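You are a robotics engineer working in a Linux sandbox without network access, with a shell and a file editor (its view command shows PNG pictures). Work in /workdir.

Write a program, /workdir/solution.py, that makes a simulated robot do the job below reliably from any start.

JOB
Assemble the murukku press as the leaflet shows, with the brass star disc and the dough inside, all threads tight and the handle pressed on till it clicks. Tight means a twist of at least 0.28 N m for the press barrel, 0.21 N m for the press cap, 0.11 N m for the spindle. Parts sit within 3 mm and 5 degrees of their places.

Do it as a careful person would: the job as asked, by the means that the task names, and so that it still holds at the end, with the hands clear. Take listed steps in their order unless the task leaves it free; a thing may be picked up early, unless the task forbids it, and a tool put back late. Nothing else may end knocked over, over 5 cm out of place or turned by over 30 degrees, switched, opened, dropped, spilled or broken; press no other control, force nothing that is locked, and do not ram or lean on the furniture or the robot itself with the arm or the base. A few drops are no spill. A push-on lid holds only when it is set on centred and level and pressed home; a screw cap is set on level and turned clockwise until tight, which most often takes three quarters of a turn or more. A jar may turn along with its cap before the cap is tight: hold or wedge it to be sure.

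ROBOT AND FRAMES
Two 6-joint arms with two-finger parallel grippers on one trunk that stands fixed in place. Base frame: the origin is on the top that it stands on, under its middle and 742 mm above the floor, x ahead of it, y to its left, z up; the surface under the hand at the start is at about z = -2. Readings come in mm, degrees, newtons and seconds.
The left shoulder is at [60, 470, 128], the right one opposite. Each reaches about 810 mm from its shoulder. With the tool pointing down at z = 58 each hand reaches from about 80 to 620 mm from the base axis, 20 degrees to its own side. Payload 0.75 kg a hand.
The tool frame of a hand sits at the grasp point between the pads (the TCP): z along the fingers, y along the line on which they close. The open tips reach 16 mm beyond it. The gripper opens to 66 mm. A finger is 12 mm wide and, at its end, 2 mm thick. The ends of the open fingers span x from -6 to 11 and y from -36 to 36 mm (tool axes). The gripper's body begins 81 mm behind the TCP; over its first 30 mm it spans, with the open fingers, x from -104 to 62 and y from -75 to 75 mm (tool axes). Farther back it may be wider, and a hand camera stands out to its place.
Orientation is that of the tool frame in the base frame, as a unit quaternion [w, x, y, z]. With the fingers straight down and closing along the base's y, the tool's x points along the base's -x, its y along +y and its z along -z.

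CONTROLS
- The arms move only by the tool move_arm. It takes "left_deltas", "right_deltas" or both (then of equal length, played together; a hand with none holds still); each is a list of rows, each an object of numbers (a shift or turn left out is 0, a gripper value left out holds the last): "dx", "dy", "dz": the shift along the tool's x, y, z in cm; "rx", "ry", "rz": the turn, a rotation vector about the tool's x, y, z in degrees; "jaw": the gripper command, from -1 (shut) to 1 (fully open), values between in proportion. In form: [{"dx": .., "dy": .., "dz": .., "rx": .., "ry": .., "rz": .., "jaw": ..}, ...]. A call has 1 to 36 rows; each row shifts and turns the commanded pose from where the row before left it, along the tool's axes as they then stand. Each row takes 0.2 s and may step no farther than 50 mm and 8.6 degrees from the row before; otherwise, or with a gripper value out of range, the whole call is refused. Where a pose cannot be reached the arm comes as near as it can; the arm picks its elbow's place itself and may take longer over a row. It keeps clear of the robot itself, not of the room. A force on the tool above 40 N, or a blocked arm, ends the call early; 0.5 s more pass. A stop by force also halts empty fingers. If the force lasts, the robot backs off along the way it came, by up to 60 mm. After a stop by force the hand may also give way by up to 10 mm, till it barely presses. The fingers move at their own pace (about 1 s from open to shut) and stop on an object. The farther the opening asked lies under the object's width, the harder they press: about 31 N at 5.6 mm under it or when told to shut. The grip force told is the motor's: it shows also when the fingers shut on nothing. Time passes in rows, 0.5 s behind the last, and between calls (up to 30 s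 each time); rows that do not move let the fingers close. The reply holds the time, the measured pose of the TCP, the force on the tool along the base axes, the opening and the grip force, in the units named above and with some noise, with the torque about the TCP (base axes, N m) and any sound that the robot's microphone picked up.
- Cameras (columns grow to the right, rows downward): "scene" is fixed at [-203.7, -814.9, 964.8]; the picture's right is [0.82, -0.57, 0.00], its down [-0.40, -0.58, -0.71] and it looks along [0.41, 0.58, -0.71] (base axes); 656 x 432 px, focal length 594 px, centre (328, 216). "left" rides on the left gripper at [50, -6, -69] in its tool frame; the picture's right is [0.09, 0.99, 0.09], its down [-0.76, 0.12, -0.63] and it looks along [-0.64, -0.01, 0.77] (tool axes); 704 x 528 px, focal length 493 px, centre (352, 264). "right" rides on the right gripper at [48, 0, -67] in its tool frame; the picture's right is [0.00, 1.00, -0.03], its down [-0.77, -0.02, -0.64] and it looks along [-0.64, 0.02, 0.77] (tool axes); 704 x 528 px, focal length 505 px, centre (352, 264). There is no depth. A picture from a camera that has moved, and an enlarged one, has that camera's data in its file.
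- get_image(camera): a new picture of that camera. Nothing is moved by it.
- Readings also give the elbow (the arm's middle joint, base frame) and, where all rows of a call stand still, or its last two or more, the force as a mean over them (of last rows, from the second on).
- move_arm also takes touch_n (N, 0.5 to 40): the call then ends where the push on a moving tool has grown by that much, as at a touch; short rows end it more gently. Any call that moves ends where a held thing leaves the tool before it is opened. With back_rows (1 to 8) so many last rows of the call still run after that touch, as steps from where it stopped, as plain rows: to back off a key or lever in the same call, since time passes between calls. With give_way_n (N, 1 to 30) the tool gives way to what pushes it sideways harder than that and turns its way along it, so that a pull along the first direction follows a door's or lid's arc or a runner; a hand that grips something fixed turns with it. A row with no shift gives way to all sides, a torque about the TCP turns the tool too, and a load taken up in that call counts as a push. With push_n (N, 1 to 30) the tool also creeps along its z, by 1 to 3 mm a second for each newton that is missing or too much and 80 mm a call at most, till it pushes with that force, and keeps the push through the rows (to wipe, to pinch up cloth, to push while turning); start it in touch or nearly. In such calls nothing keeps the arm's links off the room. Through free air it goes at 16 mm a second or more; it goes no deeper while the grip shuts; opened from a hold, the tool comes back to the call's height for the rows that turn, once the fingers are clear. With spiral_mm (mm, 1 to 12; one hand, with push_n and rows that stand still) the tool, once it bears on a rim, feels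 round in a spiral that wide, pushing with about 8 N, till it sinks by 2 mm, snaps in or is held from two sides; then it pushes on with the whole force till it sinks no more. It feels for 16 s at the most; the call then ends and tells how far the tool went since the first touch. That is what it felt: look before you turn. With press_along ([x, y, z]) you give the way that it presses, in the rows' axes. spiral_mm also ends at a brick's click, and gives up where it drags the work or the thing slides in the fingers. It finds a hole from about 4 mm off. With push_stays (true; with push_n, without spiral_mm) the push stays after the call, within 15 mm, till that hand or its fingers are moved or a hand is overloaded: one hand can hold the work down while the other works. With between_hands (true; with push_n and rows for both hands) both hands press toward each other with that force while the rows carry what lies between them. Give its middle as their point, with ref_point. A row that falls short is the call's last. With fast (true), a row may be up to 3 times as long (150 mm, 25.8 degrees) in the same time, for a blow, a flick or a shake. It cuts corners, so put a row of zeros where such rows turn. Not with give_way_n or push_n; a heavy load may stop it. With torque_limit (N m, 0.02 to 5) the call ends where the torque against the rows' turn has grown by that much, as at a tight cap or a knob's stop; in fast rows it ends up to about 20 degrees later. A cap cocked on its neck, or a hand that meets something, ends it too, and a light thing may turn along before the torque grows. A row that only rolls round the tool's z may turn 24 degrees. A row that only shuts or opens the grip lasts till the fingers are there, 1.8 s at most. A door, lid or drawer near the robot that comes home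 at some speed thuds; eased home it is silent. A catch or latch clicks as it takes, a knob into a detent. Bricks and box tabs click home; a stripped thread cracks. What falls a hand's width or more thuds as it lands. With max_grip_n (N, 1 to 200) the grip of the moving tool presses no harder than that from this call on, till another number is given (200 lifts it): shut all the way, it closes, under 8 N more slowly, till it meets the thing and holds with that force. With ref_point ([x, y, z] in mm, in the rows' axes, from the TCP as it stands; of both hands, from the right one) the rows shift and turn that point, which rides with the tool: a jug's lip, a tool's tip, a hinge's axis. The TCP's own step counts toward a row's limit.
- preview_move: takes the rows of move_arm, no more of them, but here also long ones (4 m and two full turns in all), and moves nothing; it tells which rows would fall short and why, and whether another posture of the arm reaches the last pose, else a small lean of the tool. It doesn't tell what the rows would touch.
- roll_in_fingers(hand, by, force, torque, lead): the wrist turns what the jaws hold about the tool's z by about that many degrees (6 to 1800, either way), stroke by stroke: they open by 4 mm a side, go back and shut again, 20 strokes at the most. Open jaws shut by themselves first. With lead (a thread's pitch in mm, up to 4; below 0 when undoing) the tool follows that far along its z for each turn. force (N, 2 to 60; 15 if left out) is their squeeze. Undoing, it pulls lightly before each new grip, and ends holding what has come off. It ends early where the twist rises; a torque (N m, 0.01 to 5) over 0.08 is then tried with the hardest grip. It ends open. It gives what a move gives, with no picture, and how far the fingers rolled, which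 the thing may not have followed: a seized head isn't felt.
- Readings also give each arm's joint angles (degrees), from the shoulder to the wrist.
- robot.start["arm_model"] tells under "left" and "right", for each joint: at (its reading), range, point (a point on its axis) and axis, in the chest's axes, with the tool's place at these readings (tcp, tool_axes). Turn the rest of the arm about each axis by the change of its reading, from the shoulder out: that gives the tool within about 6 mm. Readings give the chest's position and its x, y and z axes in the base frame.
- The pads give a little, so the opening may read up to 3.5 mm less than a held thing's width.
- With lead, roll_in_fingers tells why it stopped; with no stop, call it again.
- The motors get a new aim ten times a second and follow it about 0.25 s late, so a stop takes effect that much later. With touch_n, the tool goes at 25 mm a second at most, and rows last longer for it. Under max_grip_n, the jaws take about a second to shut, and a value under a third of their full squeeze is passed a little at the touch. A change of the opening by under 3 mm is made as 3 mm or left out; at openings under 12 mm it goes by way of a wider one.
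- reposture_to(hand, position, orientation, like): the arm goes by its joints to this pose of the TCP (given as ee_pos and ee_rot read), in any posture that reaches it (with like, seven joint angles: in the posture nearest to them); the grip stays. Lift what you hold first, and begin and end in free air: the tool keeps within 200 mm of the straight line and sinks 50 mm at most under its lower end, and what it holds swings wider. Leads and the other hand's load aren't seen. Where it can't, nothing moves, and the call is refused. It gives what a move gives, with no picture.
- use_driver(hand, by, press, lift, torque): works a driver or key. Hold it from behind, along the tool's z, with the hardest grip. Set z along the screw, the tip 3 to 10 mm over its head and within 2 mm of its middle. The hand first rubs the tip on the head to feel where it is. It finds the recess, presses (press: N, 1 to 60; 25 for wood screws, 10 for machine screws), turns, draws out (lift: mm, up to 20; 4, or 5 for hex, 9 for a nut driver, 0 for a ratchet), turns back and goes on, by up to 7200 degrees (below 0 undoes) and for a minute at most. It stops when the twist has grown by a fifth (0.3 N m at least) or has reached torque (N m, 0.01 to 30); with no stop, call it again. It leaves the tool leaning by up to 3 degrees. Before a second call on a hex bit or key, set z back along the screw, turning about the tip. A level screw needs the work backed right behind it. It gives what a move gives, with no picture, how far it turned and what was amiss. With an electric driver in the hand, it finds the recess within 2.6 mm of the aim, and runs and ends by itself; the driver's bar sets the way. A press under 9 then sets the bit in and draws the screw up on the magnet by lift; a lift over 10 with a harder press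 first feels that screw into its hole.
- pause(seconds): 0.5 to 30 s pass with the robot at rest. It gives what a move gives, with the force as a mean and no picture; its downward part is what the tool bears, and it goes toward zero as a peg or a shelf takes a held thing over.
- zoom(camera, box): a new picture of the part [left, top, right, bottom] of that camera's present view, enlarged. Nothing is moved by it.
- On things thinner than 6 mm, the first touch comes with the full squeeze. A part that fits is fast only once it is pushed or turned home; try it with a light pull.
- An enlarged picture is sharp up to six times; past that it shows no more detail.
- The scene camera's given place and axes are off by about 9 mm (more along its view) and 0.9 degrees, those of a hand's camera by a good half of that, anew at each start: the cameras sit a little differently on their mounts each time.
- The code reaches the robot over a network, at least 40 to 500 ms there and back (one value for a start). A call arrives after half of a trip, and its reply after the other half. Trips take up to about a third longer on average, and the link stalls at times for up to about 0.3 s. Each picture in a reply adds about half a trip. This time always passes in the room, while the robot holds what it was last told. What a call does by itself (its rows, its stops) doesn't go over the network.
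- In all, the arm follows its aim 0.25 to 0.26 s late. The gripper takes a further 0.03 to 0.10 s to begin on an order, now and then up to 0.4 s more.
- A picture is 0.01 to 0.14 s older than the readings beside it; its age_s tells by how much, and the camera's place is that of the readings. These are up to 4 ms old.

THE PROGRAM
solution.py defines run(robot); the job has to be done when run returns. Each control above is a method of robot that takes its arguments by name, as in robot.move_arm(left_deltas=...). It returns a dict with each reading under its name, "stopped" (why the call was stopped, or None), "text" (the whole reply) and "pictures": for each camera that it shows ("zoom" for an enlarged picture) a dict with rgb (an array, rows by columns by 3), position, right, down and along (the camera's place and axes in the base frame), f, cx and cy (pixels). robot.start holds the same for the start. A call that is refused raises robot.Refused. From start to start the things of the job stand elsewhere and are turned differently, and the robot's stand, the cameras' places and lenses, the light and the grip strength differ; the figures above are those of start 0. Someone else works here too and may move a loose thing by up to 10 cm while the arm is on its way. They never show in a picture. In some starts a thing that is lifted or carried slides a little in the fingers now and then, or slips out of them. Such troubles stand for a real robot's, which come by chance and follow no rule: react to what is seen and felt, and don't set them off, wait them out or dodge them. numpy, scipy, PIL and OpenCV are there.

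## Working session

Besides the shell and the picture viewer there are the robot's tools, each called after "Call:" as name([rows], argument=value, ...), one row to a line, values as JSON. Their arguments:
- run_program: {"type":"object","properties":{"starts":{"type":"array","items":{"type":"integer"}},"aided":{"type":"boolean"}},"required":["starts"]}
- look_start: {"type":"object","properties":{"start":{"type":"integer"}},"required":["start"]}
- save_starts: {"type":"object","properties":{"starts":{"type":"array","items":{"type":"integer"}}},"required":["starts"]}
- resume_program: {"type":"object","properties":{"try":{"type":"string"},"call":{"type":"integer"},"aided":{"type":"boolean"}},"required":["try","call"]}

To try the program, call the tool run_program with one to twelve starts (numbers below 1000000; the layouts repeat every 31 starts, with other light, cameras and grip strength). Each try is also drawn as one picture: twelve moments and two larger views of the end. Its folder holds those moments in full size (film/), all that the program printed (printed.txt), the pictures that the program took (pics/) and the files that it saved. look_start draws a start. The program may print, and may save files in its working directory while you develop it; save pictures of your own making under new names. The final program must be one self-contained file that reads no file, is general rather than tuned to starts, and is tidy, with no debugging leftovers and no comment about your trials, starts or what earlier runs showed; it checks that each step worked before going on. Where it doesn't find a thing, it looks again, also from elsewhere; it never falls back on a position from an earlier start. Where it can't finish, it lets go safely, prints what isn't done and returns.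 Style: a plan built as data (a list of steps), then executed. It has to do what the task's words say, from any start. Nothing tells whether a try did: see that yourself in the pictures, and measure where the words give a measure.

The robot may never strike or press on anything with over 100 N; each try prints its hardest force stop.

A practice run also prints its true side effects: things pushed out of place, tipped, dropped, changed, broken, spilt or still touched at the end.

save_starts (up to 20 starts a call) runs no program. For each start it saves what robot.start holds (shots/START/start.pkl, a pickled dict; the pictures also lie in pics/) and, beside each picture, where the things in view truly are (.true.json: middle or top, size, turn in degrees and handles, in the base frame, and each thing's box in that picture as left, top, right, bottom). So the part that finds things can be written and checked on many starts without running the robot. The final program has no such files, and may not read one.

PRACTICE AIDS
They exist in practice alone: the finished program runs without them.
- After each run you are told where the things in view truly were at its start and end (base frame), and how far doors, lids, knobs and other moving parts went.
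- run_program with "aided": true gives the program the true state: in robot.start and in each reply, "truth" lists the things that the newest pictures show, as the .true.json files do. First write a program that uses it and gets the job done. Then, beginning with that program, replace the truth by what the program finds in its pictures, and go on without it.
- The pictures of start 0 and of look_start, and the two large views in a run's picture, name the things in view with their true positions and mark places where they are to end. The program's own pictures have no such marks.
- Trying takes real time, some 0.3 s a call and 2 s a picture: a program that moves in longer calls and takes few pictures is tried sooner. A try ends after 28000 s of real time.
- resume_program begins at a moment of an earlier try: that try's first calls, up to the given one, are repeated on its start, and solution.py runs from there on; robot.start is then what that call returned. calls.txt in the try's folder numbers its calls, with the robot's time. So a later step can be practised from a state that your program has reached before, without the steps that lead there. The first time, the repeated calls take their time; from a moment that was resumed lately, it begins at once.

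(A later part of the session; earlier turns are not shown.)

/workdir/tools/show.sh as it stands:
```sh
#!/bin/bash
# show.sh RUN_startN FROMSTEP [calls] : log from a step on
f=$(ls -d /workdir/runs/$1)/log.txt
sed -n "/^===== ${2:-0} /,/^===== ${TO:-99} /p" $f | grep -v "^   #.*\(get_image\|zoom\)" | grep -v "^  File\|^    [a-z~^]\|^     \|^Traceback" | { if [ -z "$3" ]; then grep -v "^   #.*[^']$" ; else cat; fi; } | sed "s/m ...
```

```bash
cd /workdir && W=165 TO=7 tools/show.sh 051_start44 6 c | sed -n '12,36p'; echo; W=165 TO=4 tools/show.sh 051_start45 3 c | sed -n '10,50p'
```

```text
 LOAD piston foot [2.94 -.09 26.58] lean [0.61 .14] moved [0.19 .43 -.41] q .98 .98 2 vs truth (([-2.05, -1.77, 2.02]), 1)
 seen tripod:0.87/0.7 barrel:0.96/0.9 | cost 184.5 s .993 table -5.3 new [] .7s
 #256 t493 mv 10} p[163.8, -76.3, 183.9] F[4.6, 14.8, .8] M[-.23, .05, .04] o16.8 g31.0 
 LOAD piston foot [2.88 -.05 31.27] lean [0.73 -.27] moved [-.05 .04 4.69] q .4 .95 4 vs truth (([-1.42, -1.58, 1.7 ]), 1)
 #258 t494 mv 3} p[162.0, -75.1, 185.1] F[3.4, 10.6, -2.6] M[-.27, .15, .03] o16.8 g31.3 
 #259 t496 mv 2} p[162.3, -75.1, 185.1] F[-2.3, -7.7, -1.7] M[-.32, -.01, -.06] o16.8 g30.9 
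 settled 1 calls, miss [-.59 -.19 7.02 -.12 .06 .22]
 LOAD piston foot [2.97 -.01 31.02] lean [0.58 -.2 ] moved [0.08 .04 -.25] q .92 .92 2 vs truth (([-1.83, -1.25, 2.08]), 0)
 DRIFT [-.3 -.03] [0.9] offset [-.34 -.22 7.27]
 #261 t500 mv 13} p[162.9, -73.5, 170.8] F[-2.1, -4.1, -2.1] M[0.28, -.15, .0] o0.0 g24.2 STOP:stopped in row 13 (right hand): the held thing left the tool; the comm
!! lay the piston on the dough: stopped in row 13 (right hand): the held thing left the tool; the commanded pose is now the measured one
 #262 t501 mv 2} p[162.7, -73.9, 171.3] F[1.1, .4, -6.6] M[0.12, -.01, .03] o0.0 g23.8 
 #263 t502 mv 2, 'max_grip_n': 200.0} p[162.9, -73.4, 173.2] F[0.4, .9, -4.8] M[0.13, .04, .02] o26.0 g0.0 
 #264 t507 mv 18} p[249.3, -138.5, 102.8] F[-.1, 1.8, 6.8] M[-.27, .22, -.03] o26.0 g0.1 
 seen tripod:0.86/0.6 | cost 185.3 s .993 table -5.4 new [] 1.2s
 MISSED piston 265
== checkpoint miss 265 real 765 s
 #266 t512 mv 12} p[249.9, -139.2, 172.3] F[0.3, .7, -9.3] M[0.26, -.26, -.01] o26.0 g0.1 
 #267 t514 mv 9} p[136.1, -185.4, 167.5] F[4.5, 13.4, 2.2] M[0.12, .0, .02] o26.0 g0.1 
 seen tripod:0.91/0.6 | cost 187.1 s .993 table -5.3 new [] 1.2s
 MISSED piston 268
== checkpoint miss 268 real 773 s
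 #269 t519 mv 15} p[253.0, -140.5, 167.4] F[-7.7, -12.3, -5.5] M[0.25, -.24, -.01] o26.0 g0.1 
 seen tripod:0.91/0.6 | cost 187.6 s .993 table -5.3 new [] 1.2s
 MISSED piston 270

 settled 1 calls, miss [-.84 .28 -.87 -.14 -.1 .27]
 #107 t244 mv 9} p[378.8, 220.1, 90.6] F[3.0, -2.4, 7.5] M[0.26, .26, -.04] o66.0 g0.0 
 #108 t245 mv 2} p[376.5, 221.5, 87.2] F[-.8, -1.8, 4.3] M[-.05, -.09, .02] o66.0 g0.1 
 #109 t246 mv 2} p[377.6, 222.5, 86.0] F[-9.6, 5.1, -.5] M[0.19, .16, -.01] o66.0 g0.1 
 settled 2 calls, miss [-.24 .17 -.46 .24 .33 -.55]
 #110 t247 mv 2, 'max_grip_n': 200.0} p[378.0, 222.5, 86.1] F[-5.7, 5.1, -.6] M[0.26, .34, .01] o56.8 g32.4 
 MOVED dough roll [343.0, 349.0, 33.0] [304.0, 164.0, 33.0] 0
 MOVED disc tray [312.0, 288.0, 5.0] [242.0, 133.0, 5.0] 0
 MOVED noodle disc [235.0, 332.0, 12.0] [207.0, 214.0, 12.0] 0
 #111 t253 mv 25} p[239.2, 20.8, 168.2] F[4.6, -6.9, 3.7] M[0.33, .21, -.03] o0.0 g23.8 STOP:stopped in row 20 (left hand): the held thing left the tool; the command
!! set the barrel into the ring: stopped in row 20 (left hand): the held thing left the tool; the commanded pose is now the measured one
 #112 t254 mv 2} p[239.4, 22.7, 167.5] F[-4.8, 9.9, -7.6] M[-.39, -.07, .0] o0.0 g24.4 
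 #113 t256 mv 2, 'max_grip_n': 200.0} p[239.2, 22.5, 167.8] F[-4.1, 11.6, -7.3] M[-.39, -.08, .07] o66.0 g0.1 
 #114 t259 mv 9} p[223.2, 81.8, 132.1] F[6.5, -14.3, .9] M[0.32, .06, -.05] o66.0 g0.1 
 seen barrel:0.98/1.0 | cost 215.3 s 1.027 table -.1 new [] .4s
 #116 t261 mv 2, 'max_grip_n': 200.0} p[223.3, 82.0, 131.8] F[6.7, -15.1, 1.8] M[0.37, .12, -.14] o66.0 g0.0 
 #117 t263 mv 6} p[220.7, 98.2, 134.7] F[7.3, -14.7, 1.4] M[0.23, .17, -.04] o66.0 g0.1 
 seen barrel:0.96/1.0 | cost 214.9 s 1.027 table -.1 new [] .4s
 #119 t266 mv 8} p[244.0, 43.1, 127.9] F[-5.3, 14.9, -3.5] M[-.36, -.1, -.05] o66.0 g0.1 
 #121 t267 mv 2} p[243.9, 39.8, 128.6] F[-5.8, 14.6, -4.9] M[-.38, -.06, .01] o66.0 g0.0 
 settled 1 calls, miss [-.03 -1.21 .66 .39 -.06 .28]
 #122 t270 mv 9} p[244.8, 40.2, 89.7] F[0.4, -4.4, 6.4] M[0.41, .13, -.05] o66.0 g0.0 
 #123 t270 mv 2} p[244.5, 40.8, 87.5] F[1.4, -4.0, 6.8] M[0.38, .07, .01] o66.0 g0.1 
 settled 1 calls, miss [-.13 -.5 .61 .24 .15 -.04]
 #124 t272 mv 2, 'max_grip_n': 200.0} p[244.5, 40.9, 86.8] F[2.0, -5.8, 7.7] M[0.42, .04, -.01] o56.5 g33.3 
 #125 t278 mv 20} p[236.0, 18.3, 201.7] F[-5.0, 6.7, -12.2] M[-.25, -.26, .08] o56.5 g33.3 
 LOAD barrel foot [24.17 .02 76.83] lean [-18.79 -.02] moved [-.44 -.48 .14] q 1.0 1.0 2 vs truth (([-.65, 1.55, .85]), 1)
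 seen tripod:0.90/0.8 star disc:0.97/0.7 | cost 218.4 s 1.027 table -.1 new [] .9s
 #127 t282 mv 11} p[147.3, -78.2, 180.5] F[4.5, -15.8, 3.4] M[0.43, .1, -.03] o56.5 g32.7 
 LOAD barrel foot [24.07 .01 76.87] lean [-18.75 -.03] moved [-.09 -.02 .04] q .99 .99 2 vs truth (([0.06, 1.37, 2.49]), 3)
 #129 t283 mv 5} p[146.8, -78.2, 173.9] F[-4.5, 23.2, -11.1] M[-.35, -.14, .03] o56.5 g32.5 
 #130 t284 mv 2} p[147.9, -78.5, 172.7] F[-1.7, 5.0, .0] M[0.39, .01, .01] o56.5 g33.0 
 #131 t285 mv 2} p[148.3, -78.5, 166.8] F[-2.8, 9.7, -4.8] M[-.09, -.09, .05] o56.5 g32.4 
 settled 2 calls, miss [-.33 -.17 4.69 .3 .15 -.23]
 LOAD barrel foot [24.18 -.08 76.79] lean [-18.8 .03] moved [0.11 -.08 -.07] q 1.0 1.0 2 vs truth (([-.53, 2.05, .88]), 0)
 DRIFT [0. .] [0] offset [-.44 -.06 4.73]
 #133 t287 mv 7} p[148.2, -77.6, 160.5] F[-4.8, 23.9, -2.9] M[-.38, -.09, -.07] o56.3 g32.8 
 DIP 6.8 [-.21 2.05 -6.23]
 LOAD barrel foot [22.82 .08 77.3 ] lean [-17.75 -.09] moved [-1.35 .16 .51] q 1.0 1.0 2 vs truth (([-.52, 1.92, .58]), 0)
 DRIFT [0. .] [0] offset [-.26 .59 -1.57]
 #135 t289 mv 2, 'max_grip_n': 200.0} p[148.6, -78.8, 158.8] F[-.2, 1.1, 2.8] M[0.35, .14, -.01] o66.0 g0.1 
```

```bash
cd /workdir && W=165 TO=11 tools/show.sh 051_start48 9 c | tail -n +18 | head -36; grep -n "get_image" runs/051_start48/log.txt | tail -7 | cut -c1-30 | tr '\n' ' '
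```

```text
 #404 t850 mv 29} p[158.4, -88.9, 282.1] F[-4.0, -17.3, -11.5] M[0.15, -.1, -.05] o24.0 g32.7 
 LOAD spindle foot [-1.02 -.26 88.64] lean [0.99 .15] moved [0.02 .02 -.1 ] q .9 .9 2 vs truth (([4.18, -.16, .94]), 0)
 #406 t852 mv 4} p[156.6, -88.0, 276.0] F[5.3, 20.7, 8.7] M[-.38, .0, -.04] o24.0 g33.0 
 #407 t854 mv 2} p[156.3, -88.7, 275.9] F[0.1, 4.6, -2.4] M[0.3, -.09, .03] o24.0 g33.0 
 #408 t855 mv 2} p[157.1, -88.0, 272.2] F[-2.3, -8.4, -4.2] M[0.13, -.09, -.01] o24.0 g33.0 
 #409 t856 mv 2} p[157.8, -86.8, 274.3] F[0.5, 3.4, -7.2] M[0.04, .13, .0] o24.0 g33.7 
 #410 t858 mv 2} p[157.5, -88.1, 274.6] F[4.2, 19.9, 6.9] M[-.15, -.05, -.04] o24.0 g32.4 
 #411 t859 mv 2} p[157.8, -89.6, 274.0] F[4.8, 19.5, 8.7] M[-.28, .18, .07] o24.0 g33.3 
 #412 t860 mv 2} p[157.7, -89.6, 274.0] F[0.9, 1.8, -7.3] M[0.18, -.14, -.02] o24.0 g33.2 
 #413 t862 mv 2} p[157.4, -88.7, 275.1] F[0.2, -3.2, -9.7] M[0.34, -.16, .02] o24.0 g32.9 
 #414 t863 mv 2} p[156.6, -89.3, 274.0] F[6.0, 18.4, 8.1] M[-.13, .11, .04] o24.0 g33.0 
 #415 t864 mv 2} p[158.9, -90.0, 273.7] F[-1.3, -.5, -9.1] M[0.12, -.14, -.05] o24.0 g32.3 
 #416 t866 mv 2} p[157.5, -89.7, 274.2] F[0.5, -1.4, -9.8] M[0.23, -.23, -.05] o24.0 g32.9 
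 #417 t867 mv 2} p[156.5, -89.4, 274.5] F[-2.9, -9.5, -7.1] M[0.12, -.11, -.02] o24.0 g33.0 
 #418 t869 mv 2} p[158.5, -89.5, 274.5] F[-3.3, -6.7, -3.2] M[-.33, .02, -.05] o24.0 g33.1 
 #419 t870 mv 2} p[158.3, -89.4, 274.5] F[-1.3, -8.1, -4.4] M[-.15, -.07, -.04] o24.0 g33.2 
 settled 13 calls, miss [0.41 -1.01 6.34 -.25 -.03 -.04]
 LOAD spindle foot [-1.06 -.27 88.74] lean [1.01 .25] moved [-.04 -.01 .1 ] q .78 .8 64 vs truth (([4.11, .18, 1.28]), 0)
 DRIFT [0.19 1.16] [0.92] offset [0.18 -2.19 6.24]
 #421 t873 mv 3} p[158.6, -87.6, 275.4] F[-3.0, -18.3, -12.5] M[0.31, -.2, -.07] o24.0 g33.3 
 #422 t874 mv 2} p[157.9, -89.1, 275.0] F[0.1, -3.7, -1.0] M[0.28, -.12, .03] o24.0 g33.5 
 #423 t876 mv 2} p[157.7, -87.9, 274.5] F[-3.4, -17.0, -9.6] M[-.29, -.06, .04] o24.0 g32.9 
 #424 t877 mv 2} p[158.2, -87.2, 275.3] F[-3.0, -9.9, -7.1] M[-.35, .09, .02] o24.0 g33.0 
 settled 3 calls, miss [-.07 -.35 6.94 -.43 .14 -.16]
 LOAD spindle foot [-1.02 -.24 88.67] lean [1. .24] moved [0.03 .03 -.07] q .81 .84 64 vs truth (([3.94, .23, 1.05]), 1)
 DRIFT [0.32 .94] [0.95] offset [-.16 -.12 7.01]
 #426 t882 mv 11} p[159.2, -82.3, 264.7] F[-1.7, -4.7, -1.7] M[0.27, -.19, -.07] o24.2 g33.2 
 DIP 10.7 [0.97 3.11 -10.7 ]
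 #427 t887 mv 21} p[159.5, -82.0, 262.3] F[0.0, 4.1, 4.6] M[-.23, .1, .05] o24.2 g32.8 
 TURNIN 310 [0.26 .19 -2.51]
 MOVED spindle [153.0, -74.0, 228.0] [152.0, -80.0, 203.0] 1
 #428 t888 mv 2, 'max_grip_n': 200.0} p[159.8, -82.1, 262.4] F[-1.7, -7.2, -3.7] M[0.33, .02, .03] o45.1 g0.1 
 #429 t890 mv 2} p[160.1, -82.7, 261.7] F[2.8, 14.9, 9.2] M[-.31, .04, -.04] o45.1 g0.1 
 #430 t898 mv 31} p[156.7, -93.9, 319.8] F[-4.5, -12.6, -12.2] M[0.25, -.14, -.1] o45.1 g0.1 
 seen spindle:0.86/1.0 | cost 244.6 s 1.047 table -7.2 new [] .6s
 INSPECT spindle proud -4.83 tilt 1.6 [153.28 -82.76 166.42] moved [-2.39 -3.79] vs truth (([1.98, -5.08, 15.4 ]), 0) tripod yaw 3.0
640:   #431 get_image {'camera 647:   #434 get_image {'camera 652:   #438 get_image {'camera 657:   #442 get_image {'camera 662:   #446 get_image {'camera 667:   #450 get_image {'camera 672:   #454 get_image {'camera 
```

```bash
cd /workdir && f() { sed -n "/^===== $2 /,/^===== $(($2+1)) /p" runs/$1/log.txt | grep -E "DRIFT|INSPECT|DIP|MOVED press (cap|tri|bar)|^!!|MISSED" | sed 's/  */ /g; s/ 0\./ ./g; s/-0\./-./g; s/array//; s/tripod yaw.*//' | cut -c1-150; echo; }; f 051_start42 3; f 051_start42 7; f 051_start47 7; f 051_start41 7;  for d in runs/05[01]_*; do sed -n "/^===== 9 /,/^===== 10 /p" $d/log.txt | grep -E "DRIFT|DIP|TURNIN|INSPECT" | tail -4 | sed 's/  */ /g; s/ 0\./ ./g; s/-0\./-./g; s/array//; s/tripod yaw.*//; s/INSPECT spindle//; s/tilt.*vs truth//; s/TURNIN 310//; s/DRIFT//' | tr '\n' '|'; echo; done
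```

```text
 MISSED tripod 108
 MISSED tripod 111
 MISSED tripod 113
 MISSED tripod 115
 DRIFT [0. .] [0] offset [-.54 -.5 6.59]
 DIP 8.7 [ .52 -.49 -5.92]
 DRIFT [0. .] [0] offset [ .01 -1.01 .59]
 DRIFT [0. .] [0] offset [ .71 -.58 6.16]
 DIP 8.3 [-.7 1.06 -5.95]
 DRIFT [0. .] [0] offset [-.06 -.03 -.11]
 INSPECT barrel proud 2.61 tilt .5 [150.6 -84.26 77.65] moved [ .18 -1.15] vs truth (([2.74, .12, 1.65]), 0) 
!! set the barrel into the ring: the barrel does not sit right
 INSPECT barrel proud 3.12 tilt .6 [152.26 -84.11 78.17] moved [ 1.84 -.99] vs truth (([4.12, .34, 2.16]), 0) 
 MOVED press tripod [143.0, -65.0, 35.0] [142.0, -73.0, 35.0] 0
 DRIFT [0. .] [0] offset [-.39 .87 6.88]
 DIP 9.0 [ .64 -2.33 -7.18]
 DRIFT [0. .] [0] offset [ .46 .28 -.18]
 INSPECT barrel proud .74 tilt .2 [149.94 -90.39 75.77] moved [0.6 .4] vs truth (([ 2.84, 1.47, -.23]), 0) 

 DRIFT [0. .] [0] offset [-.29 -.77 5.08]
 DIP 5.6 [ .25 -.46 -4.84]
 DRIFT [0. .] [0] offset [-.04 -.94 .25]
 INSPECT cap proud 2.32 tilt .3 [150.43 -93.23 161.3 ] moved [-.11 -.92] vs truth (([2.42, .84, 1.3 ]), 0) 
!! set the cap on the barrel: the cap does not sit right
 INSPECT cap proud 1.83 tilt .3 [150.66 -92.97 160.81] moved [ .13 -.65] vs truth (([2.61, 1.09, .81]), 0) 

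 DRIFT [0. .] [0] offset [ .18 -.29 7.23]
 DIP 7.7 [ 1.22 .44 -6.51]
 DRIFT [0. .] [0] offset [1.46 .34 .33]
 INSPECT cap proud 2.63 tilt .7 [154.54 -78.42 158. ] moved [1.57 .04] vs truth (([-1.45, -1.25, 2. ]), 0) 
!! set the cap on the barrel: the cap does not sit right
 INSPECT cap proud 2.18 tilt .4 [155.39 -77.93 157.55] moved [2.42 .53] vs truth (([-.68, -.89, 1.55]), 0) 
 MOVED press tripod [156.0, -59.0, 35.0] [156.0, -67.0, 35.0] 0
 MOVED press barrel [156.0, -77.0, 111.0] [155.0, -86.0, 111.0] 0
 DRIFT [0. .] [0] offset [-.39 -.76 7.73]
 DIP 8.2 [ .46 .51 -7.42]
 DRIFT [0. .] [0] offset [ .03 -.21 .46]
 INSPECT cap proud 2.26 tilt .7 [153.16 -86.67 157.66] moved [-.4 -.95] vs truth (([-1.88, -.51, 1.66]), 0) 
!! set the cap on the barrel: the cap does not sit right
 INSPECT cap proud 1.86 tilt .3 [153.83 -85.9 157.27] moved [ .28 -.18] vs truth (([-1.21, .16, 1.27]), 0) 

 DRIFT [0. .] [0] offset [ .51 -.35 5.45]
 MOVED press tripod [148.0, -92.0, 35.0] [149.0, -95.0, 35.0] 0
 MOVED press barrel [161.0, -82.0, 105.0] [162.0, -85.0, 105.0] 0
 DIP 5.9 [ .32 -1.82 -5.86]
 DRIFT [0. .] [0] offset [ .98 -2.54 -.59]
!! set the cap on the barrel: the cap does not find its place on the barrel
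 DRIFT [0. .] [0] offset [-.03 -.58 5.59]
 DIP 6.1 [-1.16 .01 -6.3 ]
 DRIFT [0. .] [0] offset [-1.46 -.79 -1.69]
!! set the cap on the barrel: the cap does not find its place on the barrel
 DRIFT [0. .] [0] offset [ .12 -.22 6.07]
 DIP 6.5 [-.84 .32 -6.22]
 DRIFT [0. .] [0] offset [-.81 -.51 -.35]
 INSPECT cap proud -.13 tilt .4 [160.39 -82.01 144.29] moved [-.7 -.72] vs truth (([-.57, 1.08, .29]), 0) 

  [0.31 1.07] [0.77] offset [-.26 -.5 7.35]| DIP 10.8 [ .43 .75 -7.93]|  [ 1.27 -.35 -4.94]|  proud -.30  (([-1.73, -1.92, .94]), 0) |
  [0.27 .45] [0.89] offset [-.34 -1.19 5.93]| DIP 9.4 [ .12 .2 -10.72]|  [ .21 -.28 -3.43]|  proud -6.68  (([3.02, 3.02, 1.09]), 0) |
  [0.33 .91] [0.84] offset [-.68 -2.22 5.96]| DIP 9.7 [-.02 .33 -8.5 ]|  [ .8 .76 -4.19]|  proud -2.09  (([-.16, -2.27, 2.08]), 0) |
  [0.37 .95] [0.87] offset [-.74 -.48 6.29]| DIP 9.8 [ .34 .01 -8.62]|  [ .2 .43 -3.97]|  proud -2.85  (([-4.85, -.09, 1.18]), 0) |
  [0.07 .55] [0.87] offset [-.6 -1.36 6.19]| DIP 9.9 [ .67 .99 -8.58]|  [ .64 .42 -4.56]|  proud -3.06  (([-2.74, 3.39, .3 ]), 0) |
  [0.12 .3 ] [0.9] offset [-.59 -.92 6.65]| DIP 10.1 [ .55 1.39 -10.33]|  [-.34 .07 -4.46]|  proud -5.98  (([2.76, 2.22, 1.12]), 0) |
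  [0.08 1.11] [0.76] offset [-.23 -1.66 6.9 ]| DIP 10.2 [-.05 .41 -9.26]|  [ .6 .67 -5.59]|  proud -3.88  (([-2.94, .36, 1.85]), 0) |
  [0.46 .35] [0.89] offset [-.27 -1.62 6.01]| DIP 9.7 [-.67 -.19 -5.91]|  [-.75 1.17 -4.55]|  proud -.70  (([-1.27, 1.07, 1.53]), 0) |
  [0.14 .82] [0.92] offset [-2.25 -2.83 6.14]| DIP 9.8 [ 1.74 1.36 -10.15]|  [ 1.1 .1 -3.78]|  proud -4.96  (([1.7 , 1.63, .97]), 0) |
  [0.28 .87] [0.78] offset [-.3 -1.76 5.67]| DIP 9.3 [-.53 -.31 -6.46]|  [ 1.14 .37 -4.67]|  proud -1.45  (([8.14, 2.21, .03]), 0) |
  [-.06 .76] [0.92] offset [ .19 -1.97 7.25]| DIP 10.9 [-1.03 .03 -7.46]|  [ .49 1.06 -4.32]|  proud -.30  (([ 2.91, -2.76, 1.24]), 0) |
  [-.02 .63] [0.92] offset [-.18 -1.59 5.33]| DIP 9.1 [-.04 .87 -5.16]|  [ 1.08 .61 -4.75]|  proud -.24  (([-1.18, 1.56, 1.91]), 0) |
  [-.36 1.4 ] [0.9] offset [-.84 -.18 6.53]| DIP 9.9 [ .33 -.86 -8.02]|  [ 1.3 .66 -4.11]|  proud -1.11  (([-2.77, -.19, 1.78]), 0) |
  [0.15 .97] [0.73] offset [-.28 -1.03 5.5 ]| DIP 8.9 [-.23 -.81 -7.1 ]|  [-. 1.18 -4.19]|  proud -.42  (([-2.42, -2.01, 1.49]), 0) |
  [-.02 .5 ] [0.91] offset [-.48 -1.37 4.88]| DIP 8.2 [ .74 .19 -8.29]|  [ .3 .55 -3.44]|  proud -4.14  (([-.66, 1.15, .85]), 0) |
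  [0.31 .86] [0.89] offset [ .07 -.86 5.81]| DIP 9.6 [ 1.38 1.3 -6.75]|  [-.42 .32 -4. ]|  proud -2.80  (([2.31, 1.35, 1.02]), 0) |
  [-.02 .36] [0.88] offset [-.16 -1.68 7.43]| DIP 11.2 [ -.39 2.66 -10.56]|  [ .2 .6 -4.88]|  proud -5.11  (([2.59, 2.69, 1.24]), 0) |

  [0.26 .95] [0.79] offset [-.41 -.72 6.13]| DIP 9.7 [ .89 1.46 -6.67]|  [ 1.48 -.49 -3.74]|  proud 2.58  (([-.24, .92, 1.95]), 0) |
  [0.16 1.18] [0.86] offset [ .21 -1.11 5.4 ]| DIP 8.7 [-.36 -.55 -6.11]|  [-.59 .34 -3.91]|  proud -1.24  (([-3.07, -1.91, 1.33]), 0) |
  [0.18 1.57] [0.95] offset [-.09 -.79 6.5 ]| DIP 10.1 [-.23 -1.27 -6.54]|  [ 1.57 .92 -4.59]|  proud .95  (([-1.8 , -.31, 2.5 ]), 0) |
  [0.32 .94] [0.95] offset [-.16 -.12 7.01]| DIP 10.7 [ .97 3.11 -10.7 ]|  [ .26 .19 -2.51]|  proud -4.83  (([ 1.98, -5.08, 15.4 ]), 0) |
  [0.41 .76] [0.84] offset [-.72 -1.73 5.23]| DIP 8.6 [ .71 -.21 -5.42]|  [ .32 .74 -4.3 ]|  proud -.06  (([-2.01, .57, .7 ]), 0) |
  [0.21 .51] [0.89] offset [-.18 -.99 6.15]| DIP 9.4 [-.21 .02 -5.71]|  [ .99 .62 -4.15]|  proud .25  (([-4.63, 1. , 1.7 ]), 0) |
```

```bash
cd /workdir && cat src/g_rig.py
```

```text
# ------------------------------------------------ looking, carrying, grasping

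# Views for the left hand, mirrored for the right: TCP, heading, lean ahead, lean aside.
SURVEY = [((270, 270, 230), 0, -15, 0), ((300, 380, 200), 0, -15, 0), ((340, 340, 200), -45, 0, 0),
          ((320, 390, 200), -90, 0, 0), ((340, 380, 200), -135, -15, 0), ((300, 300, 200), -135, -15, 0),
          ((340, 240, 190), -130, 0, -15), ((300, 130, 170), -95, 8, 15), ((230, 90, 200), -40, -10, -15),
          ((290, 240, 170), -10, 12, 20), ((310, 170, 200), 80, 0, 0)]
PARKED = ((280, 330, 210), -40)
CLEARANCE, BERTH = 15.0, 24.0       # kept above and beside the things on the way
TRAY_HEIGHT = 15.0
FARTHEST_VIEW = 380.0               # the leaflet stands behind the trays
NEAR = 270.0                        # parts as near as this to the camera are measured in passing
LANDMARKS = (CAP, BARREL, TRIPOD)   # the parts by which the press is best recognised
LEG_GRIP = Grip(42.0, 9.5, 22, [leg + 180 for leg in LEGS], behind=57.0, lean=35)
HOLDER = [radius * toward(a) + 33 * UP for radius in (8, 18) for a in range(0, 360, 30)]


class Rig:
    """The two arms and what they know."""

    def __init__(self, robot):
        self.left, self.right = self.arms = [Arm(robot, "left"), Arm(robot, "right")]
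        self.world = World(self.arms)
        self.room = None
        self.site = None
        self.working = self.right
        self.failed_grasps = []

    def mirrored(self, arm, at, heading, ahead=0, aside=0):
        side = 1 if arm is self.left else -1
        return pointing_down(np.multiply(at, (1, side, 1)), side * heading) @ pose(turn=(side * aside, -ahead, 0))

    def employ(self, arm):
        """Let this arm work next, with the other one out of its way."""
        if self.working not in (None, arm):
            self.travel(self.working, self.mirrored(self.working, *PARKED))
        self.working = arm
        return arm

    def travel(self, arm, target):
        """Go to target, or as near above it as is clear, rising and leaning no more than the way requires."""
        headroom = self.world.headroom(BERTH, floor=self.world.table + TRAY_HEIGHT)
        cloud = np.concatenate([hand_cloud(arm.opening)] + ([arm.load.cloud] if arm.load else []))
        droop = arm.load.grip.aside / 2 if arm.load else 0

        def lowest_clear(T):
            return T[2, 3] + CLEARANCE + droop - headroom(apply(T, cloud))

        poses = [arm.tool] + arm.line_to(arm.eased(target), 25)
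        heights = np.array([lowest_clear(arm.eased(at_height(T, lowest_clear(T)))) for T in poses])
        for end in (0, -1):
            heights[end] = max(heights[end], poses[end][2, 3])
        heights = np.minimum(np.maximum.accumulate(heights), np.maximum.accumulate(heights[::-1])[::-1])
        path = poses[:1]
        for T, height in zip(poses[1:] + poses[-1:], np.r_[np.maximum(heights[:-1], heights[1:]), heights[-1]]):
            climb = np.linspace(path[-1][2, 3], height, int(np.ceil(abs(height - path[-1][2, 3]) / 12 - 0.2)) + 1)
            path += [at_height(path[-1], z) for z in climb[1:]] + [at_height(T, height)]
        arm.follow([arm.eased(T) for T in path[1:]])

    def vantage(self, arm, part, T):
        """A pose near T and no lower, from which the camera sees the part past fingers and load."""
        placed, scale = self.world.current[part].pose, self.world.scale
        frame = arm.adopt(copy(arm.first_picture), arm.q)
        hidden = self.world.hider(frame, part)
        if arm.load:
            frame.block(apply(arm.tool, arm.load.cloud))

        def merit(view):
            frame.camera = view @ arm.camera_mount
            points = part.outline(apply(inverse(placed), frame.eye) / scale, True)[0] * scale
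            in_view = frame.shows(frame.project(apply(placed, points * (1.1, 1.1, 1))))
            detour = np.linalg.norm(view[:3, 3] - T[:3, 3]) + 0.3 * flat_distance(view[:3, 3], arm.tool[:3, 3])
            return np.mean(in_view & ~hidden(apply(placed, points))) - detour / 600

        ahead, aside = toward(heading_of(T)), toward(heading_of(T) + 90)
        views = [arm.eased(pose(y * aside - x * ahead + z * UP) @ T)
                 for x in range(-20, 81, 20) for y in range(-125, 126, 25) for z in (0, 35, 70)]
        return next((view for view in sorted(views, key=merit, reverse=True) if self.may_go(arm, view)), T)

    @staticmethod
    def may_go(arm, T):
        q = arm.joints_for(T)
        return q is not None and q[1] > BACKMOST and flat_distance(T[:3, 3], (0, 0)) > MAST_BERTH - 10

    def find(self, arm, part, T):
        """Look at the part from near T, and round about if it is not there; returns where it is."""
        world = self.world
        self.travel(arm, self.vantage(arm, part, T))
        if part in world.observe(arm.look(), [part], NEAR):
            return world.current[part].at
        return self.search(arm, part, world.current[part].at)

    def search(self, arm, part, centre):
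        """Look round a point for the part, or for the press that it belongs to; returns where it is."""
        world = self.world
        press = world.mounted if part in world.mounted else {}
        landmark = next((other for other in LANDMARKS if other in press and other is not part), None)
        tops = [world.top_of(other)[2] + FINGERTIP[2] + CLEARANCE + 10 for other in press]
        out, height = arm.outward(centre), max(arm.tool[2, 3], world.table + 170, *tops)
        self.travel(arm, at_height(arm.tool, height))
        places = [centre] + [centre + 110 * toward(out + a) for a in (90, -90, 180, 0)]
        for place, turn in product(places, (0, 70, -70)):
            view = arm.eased(at_height(pointing_down(place - 110 * toward(out + turn), out + turn), height))
            if self.may_go(arm, view) and view[0, 3] < FARTHEST_VIEW and tilt_of(view) > 155:
                self.travel(arm, view)
                seen = world.observe(arm.look(), [part, landmark], NEAR)
                if part in seen:
                    return world.current[part].at
                if landmark in seen and flat_distance(world.current[landmark].at, centre) > 12:
                    return world.current[landmark].at
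        raise Failure(f"the {part.name} is not to be seen")

    def grasp_pose(self, arm, part, grip):
        """Of the ways to take the part, an untried one with level jaws, room round the hand and little effort."""
        world = self.world
        hand = hand_cloud(grip.opening(world.scale))
        headrooms = {berth: world.headroom(berth, but=part) for berth in np.arange(CELL, BERTH + 1, CELL)}

        def cost(T):
            cramp = CELL * sum(room(apply(T, hand)) < berth for berth, room in headrooms.items())
            tried = sum((T[:3, 1] @ failed[:3, 1]) ** 8 for failed in self.failed_grasps)
            return arm.effort(T) + cramp + 150 * abs(T[2, 1]) + 30 * tried

        grasp = min(grip.tool_poses(world.current[part].pose, world.scale), key=cost)
        if not arm.reaches(grasp):
            raise Failure(f"the {part.name} is out of the {arm.side} hand's reach")
        return grasp

    def hover(self, arm, part, T):
        """Go above T, and make sure that the part is still there."""
        self.travel(arm, T)
        if self.world.misses(arm.look(), part):
            raise Failure(f"the {part.name} has been moved")

    def reach_round(self, arm, part, grasp, within):
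        """Bring the open fingers down round a part."""
        self.hover(arm, part, grasp)
        arm.settle(at_height(grasp, arm.tool[2, 3]), within=(1.5, 3.0, 1.2))
        arm.move(raised(grasp, 2), 6)
        arm.settle(grasp, within=within)
        if arm.tool[2, 3] > grasp[2, 3] + 4:
            raise Failure(f"the fingers do not get round the {part.name}")

    def close_on(self, arm, part, grip):
        if grip.force < 10:
            arm.set_opening(self.world.scale * grip.width - 2.5, grip.force)
        arm.set_opening(0, grip.force)
        if not grip.fits(arm.opening, self.world.scale):
            raise Failure(f"the fingers have missed the {part.name}")

    def arm_for(self, part, grip):
        """The nearest arm that can take the part to the press; the left one gets there only leaning."""
        arms = self.arms if grip.lean else [self.right]
        return min(arms, key=lambda arm: flat_distance(arm.shoulder, self.world.current[part].at))

    def pick(self, part, grip):
        """Take the part; returns the arm that holds it."""
        world = self.world
        if part in world.mounted:
            world.current[part].slack = ASKEW
        for _ in range(4):
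            believed, top = world.current[part].at, world.top_of(part)
            arm = self.employ(self.arm_for(part, grip))
            arm.set_opening(grip.opening(world.scale))
            above = at_height(self.grasp_pose(arm, part, grip), top[2] + FINGERTIP[2] + CLEARANCE + 10)
            if flat_distance(self.find(arm, part, above), believed) < 6:
                break
        grasp = self.grasp_pose(arm, part, grip)
        self.failed_grasps.append(grasp)
        self.reach_round(arm, part, grasp, (0.7, min(1.2, part.height / 3), 0.6))
        if grip.sink:
            arm.dip(FINGERTIP, arm.tool[2, 3] - grasp[2, 3] + grip.sink, 0)
        self.close_on(arm, part, grip)
        self.failed_grasps.clear()
        placed = world.current.pop(part).pose
        world.mounted.pop(part, None)
        arm.load = Load(part, grip, world.scale, inverse(arm.tool) @ placed, placed)
        return arm

    def release(self, arm, grip):
        """Open the fingers; if they jam in a bore, open them higher up."""
        opening = grip.opening(self.world.scale)
        if arm.load:
            placed = arm.tool @ arm.load.pose
            self.world.expect(arm.load.part, placed, placed[2, 3] - self.world.table, LOOSE)
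            arm.load = None
        for _ in range(4):
            arm.set_opening(opening)
            if arm.opening > opening - 3:
                break
            arm.set_opening(arm.opening - 3, grip.force)
            arm.lift(4)
        arm.relax()

    def put_down(self, arm, placed):
        """Set the load down at this pose."""
        T = placed @ inverse(arm.load.pose)
        self.travel(arm, T)
        arm.move(raised(T, 3), 6)
        arm.dip(arm.load.foot, arm.tool[2, 3] - T[2, 3], 0)
        self.release(arm, arm.load.grip)

    def recover(self):
        """After a failure: stop pressing, and note a load that has slipped out."""
        arm, world = self.working, self.world
        arm.relax()
        load = arm.load
        if load and not load.grip.fits(arm.opening, world.scale):
            arm.load = None
            world.expect(load.part, pose((*apply(arm.tool, load.foot)[:2], world.table)), 0.0, ASKEW)

    def inspect(self, part, height, axis, turn=0):
        """Look at a part that should now top the press at this height; returns how much higher it is."""
        world = self.world
        world.mounted[part] = height
        world.expect_press(axis)
        self.look_at_press(self.right, part, turn)
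        return world.current[part].at[2] - world.table - world.scale * height

    def look_at_press(self, arm, part, turn=0):
        """Look at a part of the press, and follow the press if someone has moved it."""
        world = self.world
        self.employ(arm)
        for _ in range(3):
            top = max((world.top_of(other) for other in world.mounted), key=lambda point: point[2]) + CLEARANCE * UP
            believed, heading = world.current[part].at, arm.outward(top) + turn
            T = arm.load.tool_for(top, heading) if arm.load else pointing_down(top + (FINGERTIP[2] + 10) * UP, heading)
            found = self.find(arm, part, T)
            if flat_distance(found, believed) < 12:
                return
            world.expect_press(found)
        raise Failure("the press does not stay in its place")

    def press_strayed(self):
        return flat_distance(self.world.current[TRIPOD].at, self.site) > 20

    def draw_press_back(self):
        """If someone has moved the press from its site, slide it back by a leg."""
        world = self.world
        for _ in range(4):
            if not self.press_strayed():
                return
            if self.working.load:
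                self.put_down(self.working, self.working.load.source)
            arm = self.employ(self.right)
            arm.set_opening(FULL_OPENING)
            stand = world.current[TRIPOD].at
            out = arm.outward(stand)
            found = self.find(arm, TRIPOD, pointing_down(stand - 110 * toward(out) + 130 * UP, out))
            if flat_distance(found, stand) < 12:
                grasps = LEG_GRIP.tool_poses(world.current[TRIPOD].pose, world.scale)
                grasp = min(grasps, key=lambda T: abs(wrapped(heading_of(T) - 100)))
                arm.set_opening(LEG_GRIP.opening(world.scale))
                self.reach_round(arm, TRIPOD, grasp, (1.5, 1.5, 1.5))
                self.close_on(arm, TRIPOD, LEG_GRIP)
                start = arm.tool
                with suppress(Stopped):
                    arm.move(pose((self.site - found) * (1, 1, 0)) @ start, 5, touching=True)
                found = found + (arm.tool - start)[:3, 3]
                self.release(arm, LEG_GRIP)
            world.expect_press(found)
            self.look_at_press(arm, list(world.mounted)[-1])
        raise Failure("the press does not come back to its site")
```

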